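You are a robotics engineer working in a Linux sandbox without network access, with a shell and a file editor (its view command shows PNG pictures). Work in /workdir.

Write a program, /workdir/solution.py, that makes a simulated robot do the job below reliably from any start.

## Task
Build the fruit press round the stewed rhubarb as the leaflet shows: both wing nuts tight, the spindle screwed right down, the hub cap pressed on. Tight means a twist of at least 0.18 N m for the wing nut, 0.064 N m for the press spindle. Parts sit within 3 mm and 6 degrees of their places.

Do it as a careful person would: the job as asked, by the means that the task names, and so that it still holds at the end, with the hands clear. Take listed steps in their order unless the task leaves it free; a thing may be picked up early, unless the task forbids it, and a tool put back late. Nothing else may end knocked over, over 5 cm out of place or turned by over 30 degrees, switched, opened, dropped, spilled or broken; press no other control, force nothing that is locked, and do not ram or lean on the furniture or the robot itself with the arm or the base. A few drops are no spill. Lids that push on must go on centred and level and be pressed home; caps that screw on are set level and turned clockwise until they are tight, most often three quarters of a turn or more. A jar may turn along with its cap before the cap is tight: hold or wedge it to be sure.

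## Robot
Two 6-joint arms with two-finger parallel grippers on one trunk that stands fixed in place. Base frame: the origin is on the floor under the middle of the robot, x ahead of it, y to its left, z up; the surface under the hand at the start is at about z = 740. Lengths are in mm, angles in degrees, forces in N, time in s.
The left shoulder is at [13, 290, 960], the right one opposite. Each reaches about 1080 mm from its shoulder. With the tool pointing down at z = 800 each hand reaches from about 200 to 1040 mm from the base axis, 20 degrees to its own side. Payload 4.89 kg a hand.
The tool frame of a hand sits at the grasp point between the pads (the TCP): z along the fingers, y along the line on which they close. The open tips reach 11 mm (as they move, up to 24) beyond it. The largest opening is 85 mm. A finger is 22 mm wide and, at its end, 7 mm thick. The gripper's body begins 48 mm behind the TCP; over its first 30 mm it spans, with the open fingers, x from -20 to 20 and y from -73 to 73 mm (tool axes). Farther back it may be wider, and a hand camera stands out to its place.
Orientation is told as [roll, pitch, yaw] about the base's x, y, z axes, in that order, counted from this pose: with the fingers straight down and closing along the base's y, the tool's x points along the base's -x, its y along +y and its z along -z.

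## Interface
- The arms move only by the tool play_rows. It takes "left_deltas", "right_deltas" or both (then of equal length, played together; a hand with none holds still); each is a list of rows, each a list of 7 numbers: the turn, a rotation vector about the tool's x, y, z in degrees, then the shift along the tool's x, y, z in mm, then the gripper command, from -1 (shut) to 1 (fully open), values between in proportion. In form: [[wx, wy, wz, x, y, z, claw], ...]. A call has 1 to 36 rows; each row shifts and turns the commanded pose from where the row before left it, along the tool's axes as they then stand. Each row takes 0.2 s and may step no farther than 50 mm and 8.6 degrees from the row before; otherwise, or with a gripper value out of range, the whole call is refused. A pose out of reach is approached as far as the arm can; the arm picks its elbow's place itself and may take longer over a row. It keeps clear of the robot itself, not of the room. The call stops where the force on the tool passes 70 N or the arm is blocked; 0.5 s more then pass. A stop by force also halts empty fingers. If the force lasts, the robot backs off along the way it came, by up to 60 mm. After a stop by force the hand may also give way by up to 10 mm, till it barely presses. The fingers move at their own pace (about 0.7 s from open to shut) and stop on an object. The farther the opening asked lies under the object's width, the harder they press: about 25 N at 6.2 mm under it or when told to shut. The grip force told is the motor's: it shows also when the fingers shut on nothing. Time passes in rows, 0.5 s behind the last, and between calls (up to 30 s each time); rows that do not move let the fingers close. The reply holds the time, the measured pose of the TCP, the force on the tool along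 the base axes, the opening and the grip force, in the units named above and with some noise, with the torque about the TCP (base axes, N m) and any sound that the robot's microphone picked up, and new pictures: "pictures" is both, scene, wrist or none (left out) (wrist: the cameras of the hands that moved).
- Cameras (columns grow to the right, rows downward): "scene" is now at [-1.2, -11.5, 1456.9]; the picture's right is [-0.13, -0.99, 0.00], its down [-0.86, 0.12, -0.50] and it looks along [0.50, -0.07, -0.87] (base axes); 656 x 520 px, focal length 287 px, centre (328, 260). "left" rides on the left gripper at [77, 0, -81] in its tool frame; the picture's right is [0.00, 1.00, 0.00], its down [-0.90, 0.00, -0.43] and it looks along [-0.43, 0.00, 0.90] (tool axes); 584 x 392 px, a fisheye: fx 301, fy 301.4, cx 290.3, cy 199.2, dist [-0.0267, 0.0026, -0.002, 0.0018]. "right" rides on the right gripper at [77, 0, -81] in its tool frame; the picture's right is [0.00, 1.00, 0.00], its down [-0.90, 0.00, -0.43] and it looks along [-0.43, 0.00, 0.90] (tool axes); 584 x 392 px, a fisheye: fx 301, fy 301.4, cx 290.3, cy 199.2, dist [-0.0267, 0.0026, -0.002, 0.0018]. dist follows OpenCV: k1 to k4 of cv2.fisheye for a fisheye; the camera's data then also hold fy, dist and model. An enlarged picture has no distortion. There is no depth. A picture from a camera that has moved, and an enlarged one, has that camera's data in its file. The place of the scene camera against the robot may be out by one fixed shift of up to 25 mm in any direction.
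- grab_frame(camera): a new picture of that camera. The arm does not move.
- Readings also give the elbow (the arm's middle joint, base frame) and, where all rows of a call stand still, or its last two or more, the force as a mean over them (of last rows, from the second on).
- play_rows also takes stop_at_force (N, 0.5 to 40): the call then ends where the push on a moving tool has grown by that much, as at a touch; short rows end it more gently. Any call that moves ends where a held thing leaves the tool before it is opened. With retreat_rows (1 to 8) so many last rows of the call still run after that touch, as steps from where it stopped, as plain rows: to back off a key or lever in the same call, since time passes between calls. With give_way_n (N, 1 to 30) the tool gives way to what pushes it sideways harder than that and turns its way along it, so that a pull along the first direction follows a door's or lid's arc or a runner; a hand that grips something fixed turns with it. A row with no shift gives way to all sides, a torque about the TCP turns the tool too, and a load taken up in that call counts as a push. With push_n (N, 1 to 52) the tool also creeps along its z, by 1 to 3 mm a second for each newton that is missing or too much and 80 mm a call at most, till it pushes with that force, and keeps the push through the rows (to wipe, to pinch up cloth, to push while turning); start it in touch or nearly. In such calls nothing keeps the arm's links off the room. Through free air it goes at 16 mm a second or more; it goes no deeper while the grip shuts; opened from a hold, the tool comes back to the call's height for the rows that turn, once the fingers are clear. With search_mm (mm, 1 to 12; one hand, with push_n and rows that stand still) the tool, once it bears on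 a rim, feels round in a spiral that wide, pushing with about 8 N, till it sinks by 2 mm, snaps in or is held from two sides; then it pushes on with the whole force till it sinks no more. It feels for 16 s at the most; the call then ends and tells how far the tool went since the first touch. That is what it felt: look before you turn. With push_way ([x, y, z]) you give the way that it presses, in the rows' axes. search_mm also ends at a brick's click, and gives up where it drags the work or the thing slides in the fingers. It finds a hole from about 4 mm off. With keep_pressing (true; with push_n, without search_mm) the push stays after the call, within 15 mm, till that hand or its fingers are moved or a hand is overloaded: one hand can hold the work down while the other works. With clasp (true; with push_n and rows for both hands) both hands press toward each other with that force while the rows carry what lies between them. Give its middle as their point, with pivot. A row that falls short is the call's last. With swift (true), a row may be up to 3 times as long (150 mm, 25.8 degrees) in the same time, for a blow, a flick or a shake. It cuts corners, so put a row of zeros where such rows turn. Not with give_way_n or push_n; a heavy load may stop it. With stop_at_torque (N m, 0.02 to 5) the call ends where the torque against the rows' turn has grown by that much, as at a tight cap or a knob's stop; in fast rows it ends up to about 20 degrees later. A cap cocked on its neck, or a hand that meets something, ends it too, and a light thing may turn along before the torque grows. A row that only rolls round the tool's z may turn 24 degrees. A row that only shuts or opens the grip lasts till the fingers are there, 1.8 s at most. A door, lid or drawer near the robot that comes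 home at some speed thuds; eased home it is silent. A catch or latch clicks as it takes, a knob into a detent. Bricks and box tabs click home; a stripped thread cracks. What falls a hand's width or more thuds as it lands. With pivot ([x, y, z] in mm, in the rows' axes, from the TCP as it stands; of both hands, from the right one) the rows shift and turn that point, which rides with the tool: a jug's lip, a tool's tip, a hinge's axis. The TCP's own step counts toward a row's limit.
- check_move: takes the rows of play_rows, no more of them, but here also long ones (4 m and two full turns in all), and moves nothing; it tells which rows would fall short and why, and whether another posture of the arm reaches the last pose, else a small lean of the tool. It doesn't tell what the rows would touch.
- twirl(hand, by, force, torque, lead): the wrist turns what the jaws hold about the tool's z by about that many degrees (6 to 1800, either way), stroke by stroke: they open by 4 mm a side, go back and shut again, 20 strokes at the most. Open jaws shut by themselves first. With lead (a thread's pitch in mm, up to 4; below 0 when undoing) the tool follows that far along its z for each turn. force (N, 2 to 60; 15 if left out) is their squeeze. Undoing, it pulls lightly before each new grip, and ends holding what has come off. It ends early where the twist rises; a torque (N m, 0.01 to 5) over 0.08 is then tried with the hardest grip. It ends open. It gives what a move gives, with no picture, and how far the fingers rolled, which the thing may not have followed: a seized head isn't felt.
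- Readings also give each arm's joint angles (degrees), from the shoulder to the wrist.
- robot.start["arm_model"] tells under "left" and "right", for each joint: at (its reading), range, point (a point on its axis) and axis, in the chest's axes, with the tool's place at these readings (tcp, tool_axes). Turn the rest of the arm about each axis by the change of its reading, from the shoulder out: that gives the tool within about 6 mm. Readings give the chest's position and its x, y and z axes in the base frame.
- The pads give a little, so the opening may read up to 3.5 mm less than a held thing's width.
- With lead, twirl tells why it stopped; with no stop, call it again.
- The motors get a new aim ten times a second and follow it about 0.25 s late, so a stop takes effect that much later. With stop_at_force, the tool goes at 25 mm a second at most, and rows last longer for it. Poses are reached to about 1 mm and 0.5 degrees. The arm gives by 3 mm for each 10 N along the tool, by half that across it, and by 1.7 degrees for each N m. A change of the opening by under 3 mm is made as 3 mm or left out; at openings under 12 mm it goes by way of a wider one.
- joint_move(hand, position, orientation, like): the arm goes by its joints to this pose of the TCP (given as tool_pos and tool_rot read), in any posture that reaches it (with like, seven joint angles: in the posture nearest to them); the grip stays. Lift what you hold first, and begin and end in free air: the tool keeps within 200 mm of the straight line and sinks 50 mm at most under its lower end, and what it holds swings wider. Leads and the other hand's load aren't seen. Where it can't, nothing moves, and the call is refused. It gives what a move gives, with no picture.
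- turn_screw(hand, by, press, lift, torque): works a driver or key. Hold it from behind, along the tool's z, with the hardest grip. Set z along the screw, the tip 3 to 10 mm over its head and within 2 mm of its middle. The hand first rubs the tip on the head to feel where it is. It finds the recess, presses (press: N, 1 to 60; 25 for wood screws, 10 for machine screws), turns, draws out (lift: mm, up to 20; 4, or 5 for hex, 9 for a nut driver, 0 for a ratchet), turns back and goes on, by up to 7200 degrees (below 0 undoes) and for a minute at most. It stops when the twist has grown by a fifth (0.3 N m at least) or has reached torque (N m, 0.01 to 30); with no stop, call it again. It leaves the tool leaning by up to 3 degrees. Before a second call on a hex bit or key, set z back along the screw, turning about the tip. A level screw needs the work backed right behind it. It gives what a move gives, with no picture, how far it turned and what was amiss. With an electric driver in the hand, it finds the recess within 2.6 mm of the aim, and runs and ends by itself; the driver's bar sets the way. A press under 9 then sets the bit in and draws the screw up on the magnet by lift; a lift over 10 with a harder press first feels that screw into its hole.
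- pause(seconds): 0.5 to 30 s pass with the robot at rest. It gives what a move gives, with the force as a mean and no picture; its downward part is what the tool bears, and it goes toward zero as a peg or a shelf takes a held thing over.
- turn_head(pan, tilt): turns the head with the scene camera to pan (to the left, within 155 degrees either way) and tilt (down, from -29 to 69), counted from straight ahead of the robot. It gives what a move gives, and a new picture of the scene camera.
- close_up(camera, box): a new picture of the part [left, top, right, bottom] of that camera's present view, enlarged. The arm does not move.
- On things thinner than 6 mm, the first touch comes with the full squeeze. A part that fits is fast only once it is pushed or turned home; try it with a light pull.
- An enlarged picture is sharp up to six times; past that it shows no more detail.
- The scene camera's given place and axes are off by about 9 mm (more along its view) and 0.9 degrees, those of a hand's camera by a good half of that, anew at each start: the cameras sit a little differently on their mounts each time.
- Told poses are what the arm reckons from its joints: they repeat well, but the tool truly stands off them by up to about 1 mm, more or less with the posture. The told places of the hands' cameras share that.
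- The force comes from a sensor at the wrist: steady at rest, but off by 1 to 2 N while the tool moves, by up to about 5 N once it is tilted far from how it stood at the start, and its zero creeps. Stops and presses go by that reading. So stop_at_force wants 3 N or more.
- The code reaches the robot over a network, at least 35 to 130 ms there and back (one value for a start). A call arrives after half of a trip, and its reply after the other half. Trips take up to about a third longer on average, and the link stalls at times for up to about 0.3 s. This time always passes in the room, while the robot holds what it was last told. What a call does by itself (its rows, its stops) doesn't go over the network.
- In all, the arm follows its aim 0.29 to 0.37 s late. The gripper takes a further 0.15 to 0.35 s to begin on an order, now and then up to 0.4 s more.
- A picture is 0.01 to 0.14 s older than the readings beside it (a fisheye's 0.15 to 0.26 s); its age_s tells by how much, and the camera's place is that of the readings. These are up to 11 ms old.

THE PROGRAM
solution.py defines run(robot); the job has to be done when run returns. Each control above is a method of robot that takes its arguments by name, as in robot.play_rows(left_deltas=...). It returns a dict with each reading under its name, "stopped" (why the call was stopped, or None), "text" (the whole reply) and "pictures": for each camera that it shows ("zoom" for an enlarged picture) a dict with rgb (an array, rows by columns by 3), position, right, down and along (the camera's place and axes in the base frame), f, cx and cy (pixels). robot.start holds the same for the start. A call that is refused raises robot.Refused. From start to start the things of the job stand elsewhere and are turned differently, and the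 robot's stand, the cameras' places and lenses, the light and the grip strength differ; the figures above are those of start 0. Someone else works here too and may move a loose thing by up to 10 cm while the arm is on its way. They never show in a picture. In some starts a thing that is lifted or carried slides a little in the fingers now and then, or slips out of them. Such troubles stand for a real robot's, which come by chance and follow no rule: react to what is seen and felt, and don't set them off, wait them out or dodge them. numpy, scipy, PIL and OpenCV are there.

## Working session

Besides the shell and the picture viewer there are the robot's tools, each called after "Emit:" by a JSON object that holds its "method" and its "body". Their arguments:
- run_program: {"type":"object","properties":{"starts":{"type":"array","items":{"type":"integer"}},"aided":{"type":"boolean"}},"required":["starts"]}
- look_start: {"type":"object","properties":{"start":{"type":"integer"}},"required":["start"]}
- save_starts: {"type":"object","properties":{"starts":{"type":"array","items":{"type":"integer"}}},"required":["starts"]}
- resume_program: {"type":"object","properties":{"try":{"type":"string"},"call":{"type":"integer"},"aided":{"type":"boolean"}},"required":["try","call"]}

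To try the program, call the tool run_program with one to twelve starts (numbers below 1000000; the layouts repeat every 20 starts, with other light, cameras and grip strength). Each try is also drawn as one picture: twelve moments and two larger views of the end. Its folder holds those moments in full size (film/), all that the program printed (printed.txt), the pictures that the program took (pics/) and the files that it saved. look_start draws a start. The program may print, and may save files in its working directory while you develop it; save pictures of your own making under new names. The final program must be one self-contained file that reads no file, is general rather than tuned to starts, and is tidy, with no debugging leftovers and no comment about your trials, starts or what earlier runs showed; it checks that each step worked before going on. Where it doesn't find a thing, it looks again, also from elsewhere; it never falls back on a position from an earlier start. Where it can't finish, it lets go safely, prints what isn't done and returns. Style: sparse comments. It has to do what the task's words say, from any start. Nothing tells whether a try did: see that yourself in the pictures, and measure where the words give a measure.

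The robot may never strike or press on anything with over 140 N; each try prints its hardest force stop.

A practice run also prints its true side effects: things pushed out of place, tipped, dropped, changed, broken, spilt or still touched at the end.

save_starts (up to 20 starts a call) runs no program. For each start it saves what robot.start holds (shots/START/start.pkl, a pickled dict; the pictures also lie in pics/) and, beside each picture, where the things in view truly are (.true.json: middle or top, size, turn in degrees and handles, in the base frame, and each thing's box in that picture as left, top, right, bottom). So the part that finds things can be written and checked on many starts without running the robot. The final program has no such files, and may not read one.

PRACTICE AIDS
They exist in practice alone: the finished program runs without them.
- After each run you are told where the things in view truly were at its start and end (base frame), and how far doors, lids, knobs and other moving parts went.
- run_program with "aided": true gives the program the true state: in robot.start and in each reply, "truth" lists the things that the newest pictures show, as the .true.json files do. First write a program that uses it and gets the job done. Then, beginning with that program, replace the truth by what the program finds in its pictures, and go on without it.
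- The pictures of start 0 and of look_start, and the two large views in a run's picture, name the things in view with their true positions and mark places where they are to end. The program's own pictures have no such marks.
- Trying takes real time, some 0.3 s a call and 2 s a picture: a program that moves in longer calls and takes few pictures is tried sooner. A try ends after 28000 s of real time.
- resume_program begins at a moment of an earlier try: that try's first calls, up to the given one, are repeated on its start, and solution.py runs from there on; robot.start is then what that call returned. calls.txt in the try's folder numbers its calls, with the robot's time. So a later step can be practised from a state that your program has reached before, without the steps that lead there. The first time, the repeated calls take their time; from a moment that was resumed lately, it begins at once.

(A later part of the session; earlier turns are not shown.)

```bash
cd /workdir && cat src/60_job.py
```

```text
# ---------------------------------------------------------------- the job

ATTEMPTS, SURVEYS = 20, 16
BASE_SIGHTS = [((0, 0, 40), 270, 0, 0, 360), ((0, 0, 60), 270, -60, 10, 330), ((0, 0, 60), 270, 75, 20, 330),
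               ((-POST, 0, 150), 190, 30, 35, 150), ((POST, 0, 150), 190, -30, 35, 150)]


class Job:
    def __init__(self, robot):
        self.robot, self.bench = robot, Bench()
        self.arms = {hand: Arm(robot, hand, self.bench) for hand in SIDE}
        self.arm = self.arms['left']
        self.surveys = self.done = 0
        self.press_touched = False

    def build(self):
        self.get_bearings()
        self.survey()
        self.assemble()

    def assemble(self):
        while self.done < len(STEPS):
            self.fit_part(STEPS[self.done])
            self.done += 1

    def use(self, hand):
        """That arm, with the other one out of the way."""
        if self.arm.hand != hand:
            self.arm.park()
            self.arm = self.arms[hand]
        return self.arm

    @property
    def both(self):
        return sorted(self.arms.values(), key=lambda arm: arm is not self.arm)

    def arm_for(self, p):
        along = apply(inv(self.bench.base.T), p)[0]
        return self.use('left' if along < -130 else 'right' if along > 60 else self.arm.hand)

    # ------------------------------------------------------------ finding things

    def get_bearings(self):
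        for arm in self.arms.values():
            arm.park()
        self.furnish(*self.overview())
        for hand in SIDE:
            self.calibrate_camera(self.use(hand))

    def furnish(self, base, mat, leaflet):
        bench = self.bench
        bench.base, bench.mat = Thing(BASE, base), Thing(MAT, mat)
        bench.base.fitted = True
        bench.things.append(bench.base)
        bench.floor.append(bench.mat)
        behind = [slab((-520, -100), (200, 420), (-9, 60), mat), slab((-1500, 1500), (420, 600), (-9, 1000), mat)]
        bench.room += [Thing(EASEL, leaflet), *behind]
        bench.unseen = [slab((-600, 600), (-220, 260), (-9, 100), mat)]

    def overview(self):
        """The poses of base, mat and leaflet, as the scene camera tells them."""
        for pan, tilt in (None, None), (0, 58), (-20, 52), (20, 52), (0, 42):
            reply = self.robot.turn_head(pan=pan, tilt=tilt) if tilt else self.robot.grab_frame(camera='scene')
            view = View(reply['pictures']['scene'], np.eye(4), np.eye(4))
            share, base = find_base(view)
            if share > 0.45:
                view.mat_colour = colour_round(view, base)
                share, mat = find_mat(view, base)
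                if share > 0.45:
                    level = (TABLE_HEIGHT + MAT_THICKNESS - base[2, 3]) * UP
                    leaflet = shifted(find_leaflet(view, mat)[1], level)
                    return shifted(base, level), flat(*mat[:2, 3], (base[:3, 3] + level)[2], yaw_of(mat)), leaflet
        raise Trouble('the base of the press is not in sight')

    def look_at_base(self, T, point, distance, yaw, tilt, size):
        arm, p = self.arm, apply(T, point)
        arm.visit(p, distance, (tilt, tilt - 15), -SIDE[arm.hand] * yaw)
        return arm.look(p, size)

    def calibrate_camera(self, arm):
        """Learns from looks at the base how the hand's camera sits, and where the base is for this arm."""
        bench = self.bench
        views = [self.look_at_base(bench.base.T, *BASE_SIGHTS[0])]
        T = search(views, BASE.shape, [bench.base.T @ spun(a) for a in range(-4, 5, 2)], grid(42, 3), 3)[0][1]
        T = fit(views, BASE.shape, T, np.array([20, 20, 2, 0.1, 0.1, 5]), (6, 4, 3, 2))[1]
        arm.mat_colour = colour_round(views[0], T)
        views += [self.look_at_base(T, *sight) for sight in BASE_SIGHTS[1:]]
        arm.base = calibrate(arm.mount, views, BASE.shape, T)
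        if support(views, BASE.shape, arm.base) < 0.4:
            raise Trouble('the base of the press is not made out')
        level = flat(*arm.base[:3, 3], yaw_of(arm.base))
        change = level @ inv(flat(*bench.base.T[:3, 3], yaw_of(bench.base.T)))
        bench.base.T = level
        for thing in [bench.mat] + bench.room[1:] + bench.unseen:
            thing.T = change @ thing.T

    def follow_base(self):
        """Makes up for a shift of the press, such as a part that jams may cause."""
        bench, base = self.bench, self.arm.base
        views = among([self.look_at_base(base, *sight) for sight in BASE_SIGHTS], bench.others(bench.base))
        T = search(views, BASE.shape, [base @ spun(a) for a in range(-5, 6)], grid(18, 1.5), 1.5)[0][1]
        share, T = fit(views, BASE.shape, T, np.array([5, 5, 0.001, 0.001, 0.001, 3]))
        if share > support(views, BASE.shape, base) + 0.03:
            change = T @ inv(base)
            for arm in self.both:
                arm.base = change @ arm.base
            for thing in bench.things:
                thing.T = change @ thing.T if thing.fitted else thing.T

    def survey(self):
        """Looks over the whole table and finds all loose things anew, each time from other places."""
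        if self.surveys == SURVEYS:
            raise Trouble('looking over the table again does not help')
        bench, views = self.bench, []
        aside, tilt = [((0, 0), 0), ((90, -50), -15), ((-70, 50), 15), ((160, 0), 0)][self.surveys % 4]
        self.surveys += 1
        stations = [('right', 60), ('right', 350), ('left', -270)]
        for hand, x in sorted(stations, key=lambda station: station[0] != self.arm.hand):
            for y in (-24, 146) if x != 350 else (146, -24):
                arm, p = self.use(hand), apply(bench.mat.T, (x + np.sign(x) * aside[0], y + aside[1], 0))
                arm.visit(p, 320, (tilt, tilt - 15, tilt + 15), 0)
                views.append(arm.look(p, 420))
        bench.take_stock(views)

    def close_looks(self, thing):
        arm, p, reach = self.arm_for(thing.middle), thing.middle, thing.shape.reach
        views = []
        for tilts in (0, -12, 15), (35, -38, -52):
            arm.visit(p, 165 + reach, tilts, seen=thing)
            views.append(arm.look(p, 2 * reach + 45))
        return among(views, self.bench.others(thing))

    def inspect(self, thing):
        """Fits the thing's pose to two close looks, and tells whether they bear it out."""
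        for _ in range(2):
            views, expected = self.close_looks(thing), thing.middle
            share, thing.T = self.bench.identify(views, thing)
            if share < 0.3 or np.linalg.norm(thing.middle - expected) < (22 if share > 0.8 else 8):
                break
        for other in self.bench.neighbours(thing, 22):
            part, T = fit(among(views, self.bench.others(other)), other.shape, other.T, np.array([2, 2, 1, 1, 1, 2.0]))
            other.T = T if part > 0.55 else other.T
        return share > (0.64 if thing.kind.small else 0.57)

    def locate(self, kind, thing):
        """That thing, or else another loose one of its kind, seen from near."""
        bench = self.bench
        for _ in range(5):
            if thing not in bench.things:
                loose = [other for other in bench.all_of(kind) if not other.fitted]
                thing = min(loose, key=lambda other: np.linalg.norm(other.middle - bench.base.middle), default=None)
            if thing:
                if self.inspect(thing):
                    return thing
                bench.mistakes.append((kind, thing.T[:3, 3]))
            self.survey()
        raise Trouble(f'the {kind.name} is not in sight')

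    # ------------------------------------------------------------ one step of the leaflet

    def fit_part(self, step):
        thing, problem = None, None
        for _ in range(ATTEMPTS):
            try:
                thing = self.locate(step.kind, thing)
                doubtful, self.press_touched = self.press_touched, False
                if self.in_place(thing, step):
                    thing.fitted = self.finish(thing, step)
                elif doubtful:
                    self.follow_base()
                else:
                    self.bring(thing, step)
                if thing.fitted:
                    return
            except (Trouble, self.robot.Refused) as trouble:
                problem = trouble
                self.recover()
        raise Trouble(problem or f'the {step.kind.name} does not sit right')

    def bring(self, thing, step):
        """Takes the part one move nearer to its place, or else makes it easier to grip."""
        if any(self.clear_away(other) for other in self.bench.lying_on(thing)):
            return
        if thing.misses > 1 and self.nudge(thing):
            return
        if self.pick(thing, step, RANKS):
            self.put(step, RANKS)
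        elif not (self.clear_away(self.hindrance(thing, step)) or self.nudge(thing)):
            if thing.bottom < self.bench.level + PLATE_TOP - 5:
                self.survey()
            raise Trouble(f'there is no way to grip the {thing.kind.name}')

    def nudge(self, thing):
        """Slides a small part to where it has more room; tells whether there was a way to."""
        if not thing.kind.small or thing.bottom > self.bench.level + 3:
            return False
        thing.T = self.bench.seated(thing)
        for arm in self.both:
            for start, end in shoves(arm, thing):
                if self.use(arm.hand).move(shifted(start, 32 * UP), FORK, [start, end]):
                    way, thing.misses = unit(end[:3, 3] - start[:3, 3]), 0
                    self.bench.misgrips.append(start)
                    arm.trim(shifted(start, 25 * UP))
                    if arm.touch(start, 3.5) < 2:
                        arm.touch(end, 8)
                        tips = apply(arm.tool, (0, 0, reach_of_tips(FORK)))
                        thing.T = shifted(thing.T, max(0, (tips - thing.middle) @ way + 19) * way)
                        arm.glide(shifted(arm.aim, -4 * way))
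                    arm.glide(shifted(arm.aim, 35 * UP))
                    return True
        return False

    def clear_away(self, thing):
        possible = thing and thing.kind.pinches and self.inspect(thing) and self.pick(thing, None, RANKS[1:])
        if possible:
            self.put(None, RANKS[1:])
        return possible

    def hindrance(self, thing, step):
        """The loose neighbour without which the part could be gripped, if there is one."""
        bench, things = self.bench, self.bench.things
        try:
            for other in bench.neighbours(thing, 60):
                bench.things = bench.others(other) if other.kind.pinches else bench.things
                if any(plans(self.both, thing, step, RANKS)):
                    return other
        finally:
            bench.things = things

    def in_place(self, thing, step):
        """A washer's slant is hard to make out, and its nut will press it flat."""
        aside, above, turn = step.miss(thing.T, self.arm.base)
        lowest = step.thread.seat - step.place[2, 3] if step.thread else 0
        highest = step.entry if step.kind is CAP else 0
        return aside < 2.2 and lowest - 3 < above < highest + 3 and turn < (10 if step.kind is WASHER else 4.5)

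    def finish(self, thing, step):
        if step.thread:
            return self.screw_down(thing, step)
        return self.press_home(thing, step) if step.kind is CAP else True

    def recover(self):
        arm = self.arm
        if arm.held and self.still_holds():
            arm.width = arm.gap
            try:
                self.lift()
                self.put(None, RANKS[1:])
            except Trouble:
                if arm.held and self.still_holds():
                    self.set_down()
        if arm.opening == SHUT:
            arm.grip(min(OPEN_WIDE, max(arm.gap, arm.width) + SPARE))

    def pick(self, thing, step, ranks):
        """Grips and lifts the part; tells whether there was a way to."""
        thing.T = self.bench.seated(thing)
        for arm, grasp in plans(self.both, thing, step, ranks):
            T, width = grasp.at(thing.T), grasp.pinch.width
            top = apply(inv(T) @ thing.T, thing.shape.corners)[:, 2].min()
            standoff = np.clip(reach_of_tips(width) - top + 8, 20, 45)
            if self.use(arm.hand).move(backed(T, standoff), width + SPARE, [T, shifted(T, 30 * UP)]):
                break
        else:
            return False
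        self.last_look(thing)
        T = grasp.at(thing.T)
        arm.trim(backed(T, standoff - 3))
        self.bench.misgrips.append(T)
        thing.misses += 1
        if not (self.reach_round(thing, T, width) and self.close_on(grasp.pinch)):
            arm.glide(backed(arm.aim, 25))
            raise Trouble(f'the fingers missed the {thing.kind.name}')
        hold = inv(arm.tool) @ thing.T
        arm.held, arm.hold = thing, shifted(hold, (0, -apply(hold, grasp.pinch.middle)[1], 0))
        self.lift()
        self.check_hold()
        if apply(arm.hold, grasp.pinch.middle)[2] - apply(hold, grasp.pinch.middle)[2] > 6:
            self.set_down()
            raise Trouble(f'the {thing.kind.name} slid in the fingers')
        self.bench.misgrips.pop()
        thing.misses = 0
        return True

    def reach_round(self, thing, T, width):
        """Lowers the open fingers to T. Near the ground they feel for it, and leave room for their swing."""
        arm = self.arm
        arm.aim = arm.tool
        if arm.gaps(T[None], width, self.bench.floor)[0] > (2.4 if thing.kind is NUT else 1.4):
            return arm.touch(T, 3.5) < 2.5
        if arm.touch(backed(T, -4), 3.5) > 6.5:
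            return False
        arm.glide(shifted(arm.aim, (reach_of_tips(width) - reach_of_tips(arm.gap) + 0.4) * UP))
        if thing.kind is WASHER:
            arm.grip(width + 3)
            arm.aim = arm.tool
            arm.touch(backed(arm.aim, -4), 3.5)
        return True

    def close_on(self, pinch):
        """Shuts the fingers, by stages where the pinch is a ticklish one; they open again if it fails."""
        arm, width = self.arm, pinch.width
        arm.width, ticklish = width, pinch.span or arm.opening < width + SPARE
        for opening in (width + 3, width - 2.5) if ticklish else ():
            arm.grip(opening)
        if not ticklish or arm.squeeze > 1 or arm.gap > width - 1.5:
            arm.grip(SHUT)
            if max(width - 4.5, 2) < arm.gap < width + 3.5:
                return True
        arm.grip(min(OPEN_WIDE, max(arm.gap, width) + SPARE))
        return False

    def last_look(self, thing):
        """Checks, with the fingers just over it, that the thing still lies as it did."""
        views = among([self.arm.look(thing.middle, 2 * thing.shape.reach + 45)], self.bench.others(thing))
        share, T = fit(views, thing.shape, thing.T, np.array([1.5, 1.5, 0.3, 0.5, 0.5, 2]), (2, 1.3, 1, 0.7))
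        if share < 0.35 or apart(T, thing.T)[0] > 3:
            raise Trouble(f'the {thing.kind.name} has moved')
        thing.T = T

    def lift(self):
        """Raises the held part straight up till it is clear of its neighbours."""
        arm = self.arm
        heights = np.arange(25, 200, 10)
        T = shifted(np.tile(arm.aim, (len(heights), 1, 1)), heights[:, None] * UP)
        gaps = clearance(spread(T @ arm.hold, arm.held.shape.cloud), 0, self.bench.others(arm.held))
        arm.glide(T[np.argmax(gaps > 12)], 10)

    def still_holds(self):
        arm = self.arm
        if arm.gap < 2:
            arm.held.T, arm.held = arm.tool @ arm.hold, None
        return arm.held is not None

    def check_hold(self):
        """Sees how the part lies in the fingers now."""
        arm = self.arm
        thing, T = arm.held, arm.tool @ arm.hold
        if not self.still_holds():
            raise Trouble(f'the {thing.kind.name} slipped out')
        if abs(arm.gap - arm.width) > 4.5:
            raise Trouble(f'the {thing.kind.name} has turned in the fingers')
        views = among([arm.look(apply(T, thing.shape.middle), 2 * thing.shape.reach + 45)], self.bench.others(thing))
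        axes, pads = arm.tool[:3, :3], apply(arm.tool, (0, 0, reach_of_tips(arm.gap) - 5))
        found = [fit(views, thing.shape, T, np.array([0.5, 0.5, 1.0, 1.5, 3, 1.5]), (1.6, 1.0, 0.7), axes)]
        swung = [turned(T, a, pads, axes[:, 1]) for a in range(-40, 41, 4)]
        guesses = [guess for _, guess in search(views, thing.shape, swung, np.arange(-6, 20.0)[:, None] * -UP, 0.7)[:2]]
        for T in guesses + [shifted(T, -slide * UP) for slide in range(20, 33, 4)]:
            share, T = fit(views, thing.shape, T, np.array([1.5, 0.5, 1.5, 1.5, 4, 1.5]), (1.6, 1.0, 0.7), axes)
            found.append((share - 0.1, T))
        arm.hold = inv(arm.tool) @ best_of(found)[1]

    def put(self, step, ranks=RANKS):
        """Takes the held part to the best place that this grip allows, and lets it go there."""
        arm = self.arm
        thing = arm.held
        for _ in range(5):
            hold = arm.hold
            place, T = best_place(arm, thing, step, hold, arm.width, ranks)
            if place is None:
                raise Trouble(f'there is no room to set the {thing.kind.name} down')
            if not arm.move(shifted(T, (place.entry + 16) * UP), onward=[T], pace=0.5 if thing.kind is BASKET else 1):
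                raise Trouble(f'there is no way to the place of the {thing.kind.name}')
            self.check_hold()
            if max(apart(hold, arm.hold)) < 4:
                break
        else:
            raise Trouble(f'the {thing.kind.name} keeps shifting in the fingers')
        self.lower(place, T @ hold @ inv(arm.hold))
        if place.step and step.thread:
            self.start_thread(step)
        self.let_go()
        if place.step:
            fall = np.clip(step.miss(thing.T, arm.base)[1], 0, thing.kind.drop)
            thing.T = shifted(thing.T, -fall * UP)

    def let_go(self):
        arm = self.arm
        arm.held.T, arm.held = arm.tool @ arm.hold, None
        arm.grip(arm.width + SPARE)
        arm.glide(backed(arm.aim, 35))

    def set_down(self):
        """Lowers what is held onto whatever lies under it."""
        arm = self.arm
        arm.aim = arm.tool
        arm.touch(shifted(arm.aim, (TABLE_HEIGHT - arm.aim[2, 3]) * UP), 4)
        self.let_go()

    def lower(self, place, T):
        """Lowers the held part to T, feeling for its guide if need be. Deep in that, it may slide the rest."""
        arm = self.arm
        self.press_touched |= bool(place.step)
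        for height in (14,) if np.isinf(place.slack) else (9, 4):
            arm.trim(shifted(T, (place.entry + height) * UP))
        for search_width in (4, 0):
            end = shifted(arm.aim, (T[2, 3] - place.beyond - arm.aim[2, 3]) * UP)
            short = arm.touch(end, place.push) - place.beyond
            if not self.still_holds():
                raise Trouble('the part slipped out')
            if short < place.slack:
                return
            if search_width and place.entry > 5:
                way = (-UP @ arm.tool[:3, :3]).tolist()
                arm.play(arm.still(2), push_n=10, search_mm=search_width, push_way=way)
                arm.aim = arm.tool
        if not place.step or short > place.entry - 15:
            raise Trouble(f'the {arm.held.kind.name} does not go down')

    # ------------------------------------------------------------ threads and the cap

    def start_thread(self, step):
        """Turns the held part onto its thread, and tries with a light pull that it has caught."""
        arm = self.arm
        axis = apply(arm.aim @ arm.hold, (0, 0, 0))
        path = [turned(arm.aim, -a, axis) for a in np.linspace(0, FIRST_TURN, 37)]
        if arm.play(rows_along(path, SHUT), push_n=5, stop_at_torque=0.15):
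            reached = np.argmin([apart(arm.tool, T)[1] for T in path])
            arm.play(rows_along([arm.tool, *path[reached::-1]], SHUT))
        top = arm.tool
        path = [top, shifted(top, 6 * UP), shifted(top, 1.2 * UP)]
        arm.play(rows_along(path[:2], SHUT, 3) + arm.still(2))
        arm.aim = arm.tool
        if arm.tool[2, 3] - top[2, 3] > 1.8 and arm.force[2] > -5:
            raise Trouble(f'the {step.kind.name} did not catch its thread')
        arm.play(rows_along(path[1:], SHUT) + arm.still(2))
        arm.aim = arm.tool

    def take_for_turning(self, thing, step):
        """Grips a part on its thread, with the wrist wound back."""
        arm, thread = self.arm, step.thread
        centre = arm.base @ step.place
        upright = flat(*centre[:2, 3], thing.T[2, 3], yaw_of(thing.T))
        T = np.array([Grasp(thread.pinch).at(way) for way in thing.kind.likenesses(upright, 10)])
        for stroke in thread.stroke, 90:
            fine = np.all([within_reach(arm.hand, T @ spun(a)) for a in np.linspace(0, stroke, 21)], 0)
            if fine.any():
                break
        else:
            raise Trouble(f'the wrist has no room to turn the {thing.kind.name}')
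        T = T[fine][0]
        if apart(arm.aim, T)[0] > 8 or tilt_of(arm.aim) < 178:
            if not arm.move(backed(T, 40), thread.sweep, [T]):
                raise Trouble(f'there is no way to the {thing.kind.name}')
            arm.trim(backed(T, 25))
            if arm.touch(T, 4) > 2:
                raise Trouble(f'the fingers did not get round the {thing.kind.name}')
        else:
            q = solve_arm(arm.hand, np.array([arm.aim, T]))[0][:, 5]
            self.roll(SIDE[arm.hand] * (q[0] - q[1]), 24)
            arm.trim(T)
        zero = (arm.twist + 2 * arm.steady_twist(2)) / 3
        arm.width = thread.pinch.width
        arm.grip(SHUT)
        if abs(arm.gap - arm.width) > 4:
            raise Trouble(f'the fingers missed the {thing.kind.name}')
        return zero

    def roll(self, degrees, step, **options):
        """Rolls the tool clockwise; tells how far it went, and whether a stop ended it."""
        arm = self.arm
        start, before = arm.aim, solve_arm(arm.hand, arm.tool[None])[0][0, 5]
        n = int(np.ceil(abs(degrees) / step))
        stopped = arm.play([[0, 0, degrees / n, 0, 0, 0, claw(arm.opening)]] * n, **options)
        went = SIDE[arm.hand] * (before - solve_arm(arm.hand, arm.tool[None])[0][0, 5])
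        arm.aim = start @ spun(went if stopped else degrees)
        if 'push_n' in options:
            arm.aim[2, 3] = arm.tool[2, 3]
        return went, stopped

    def turn(self, thing, thread, degrees, step, **options):
        went, stopped = self.roll(degrees, step, **options)
        thing.T = shifted(thing.T @ spun(-went), -thread.pitch * went / 360 * UP)
        return stopped

    def turn_left(self):
        """How far the wrist can still roll clockwise."""
        arm = self.arm
        return JOINT_RANGE[5, 1] + SIDE[arm.hand] * solve_arm(arm.hand, arm.aim[None])[0][0, 5]

    def screw_down(self, thing, step):
        arm, thread = self.arm, step.thread
        seat = arm.base[2, 3] + thread.seat
        for _ in range(24):
            zero = self.take_for_turning(thing, step)
            degrees = min(thread.stroke, self.turn_left())
            free = np.clip((thing.T[2, 3] - seat - 1.5) / thread.pitch * 360, 0, degrees)
            felt = False
            for span, pace in (free, 24), (degrees - free, 6):
                if span > 3 and not felt:
                    felt = self.turn(thing, thread, span, pace, push_n=2, stop_at_torque=thread.snug)
            tight = felt and self.tighten(thing, thread, zero)
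            arm.grip(thread.sweep)
            if tight:
                arm.glide(backed(arm.aim, 40))
                return self.inspect(thing) and abs(thing.T[2, 3] - seat) < 3
        return False

    def tighten(self, thing, thread, zero):
        """Turns in small steps till the torque has held, at rest, in several of them."""
        arm, proof = self.arm, 0
        for _ in range(40):
            share = (min(arm.twist, arm.steady_twist(1)) - zero) / thread.torque
            proof += share if share > 1 else 0
            if proof >= 3 or self.turn_left() < 5:
                break
            self.turn(thing, thread, 3, 3)
        return proof >= 3

    def press_home(self, cap, step):
        arm = self.arm
        top = apply(cap.T, (0, 0, CAP.shape.corners[:, 2].max()))
        T = tips_down_at(top, SHUT)
        T = T[np.argmin(np.where(within_reach(arm.hand, T), arm.travel(T), np.inf))]
        if not arm.move(backed(T, 25), 1, [T]):
            raise Trouble('there is no way to the hub cap')
        arm.grip(SHUT)
        arm.trim(backed(T, 6))
        arm.touch(backed(T, -4), 5)
        arm.play(arm.still(14), push_n=52)
        arm.aim = arm.tool
        arm.glide(backed(arm.aim, 50))
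        return self.inspect(cap) and step.miss(cap.T, arm.base)[1] < (2.5 if arm.snapped else 1)

    def leave(self):
        """Lets go of what is held, as gently as may be, and clears the hands."""
        arm = self.arm
        if arm.held:
            self.set_down()
        arm.park()


def run(robot):
    """Whatever ends the job, the hands let go and draw back."""
    job = Job(robot)
    for stage in job.build, job.leave:
        try:
            stage()
        except Exception as trouble:
            print('Stopped:', trouble)
    if job.done < len(STEPS):
        print('Not fitted:', ', '.join(step.kind.name for step in STEPS[job.done:]))
```

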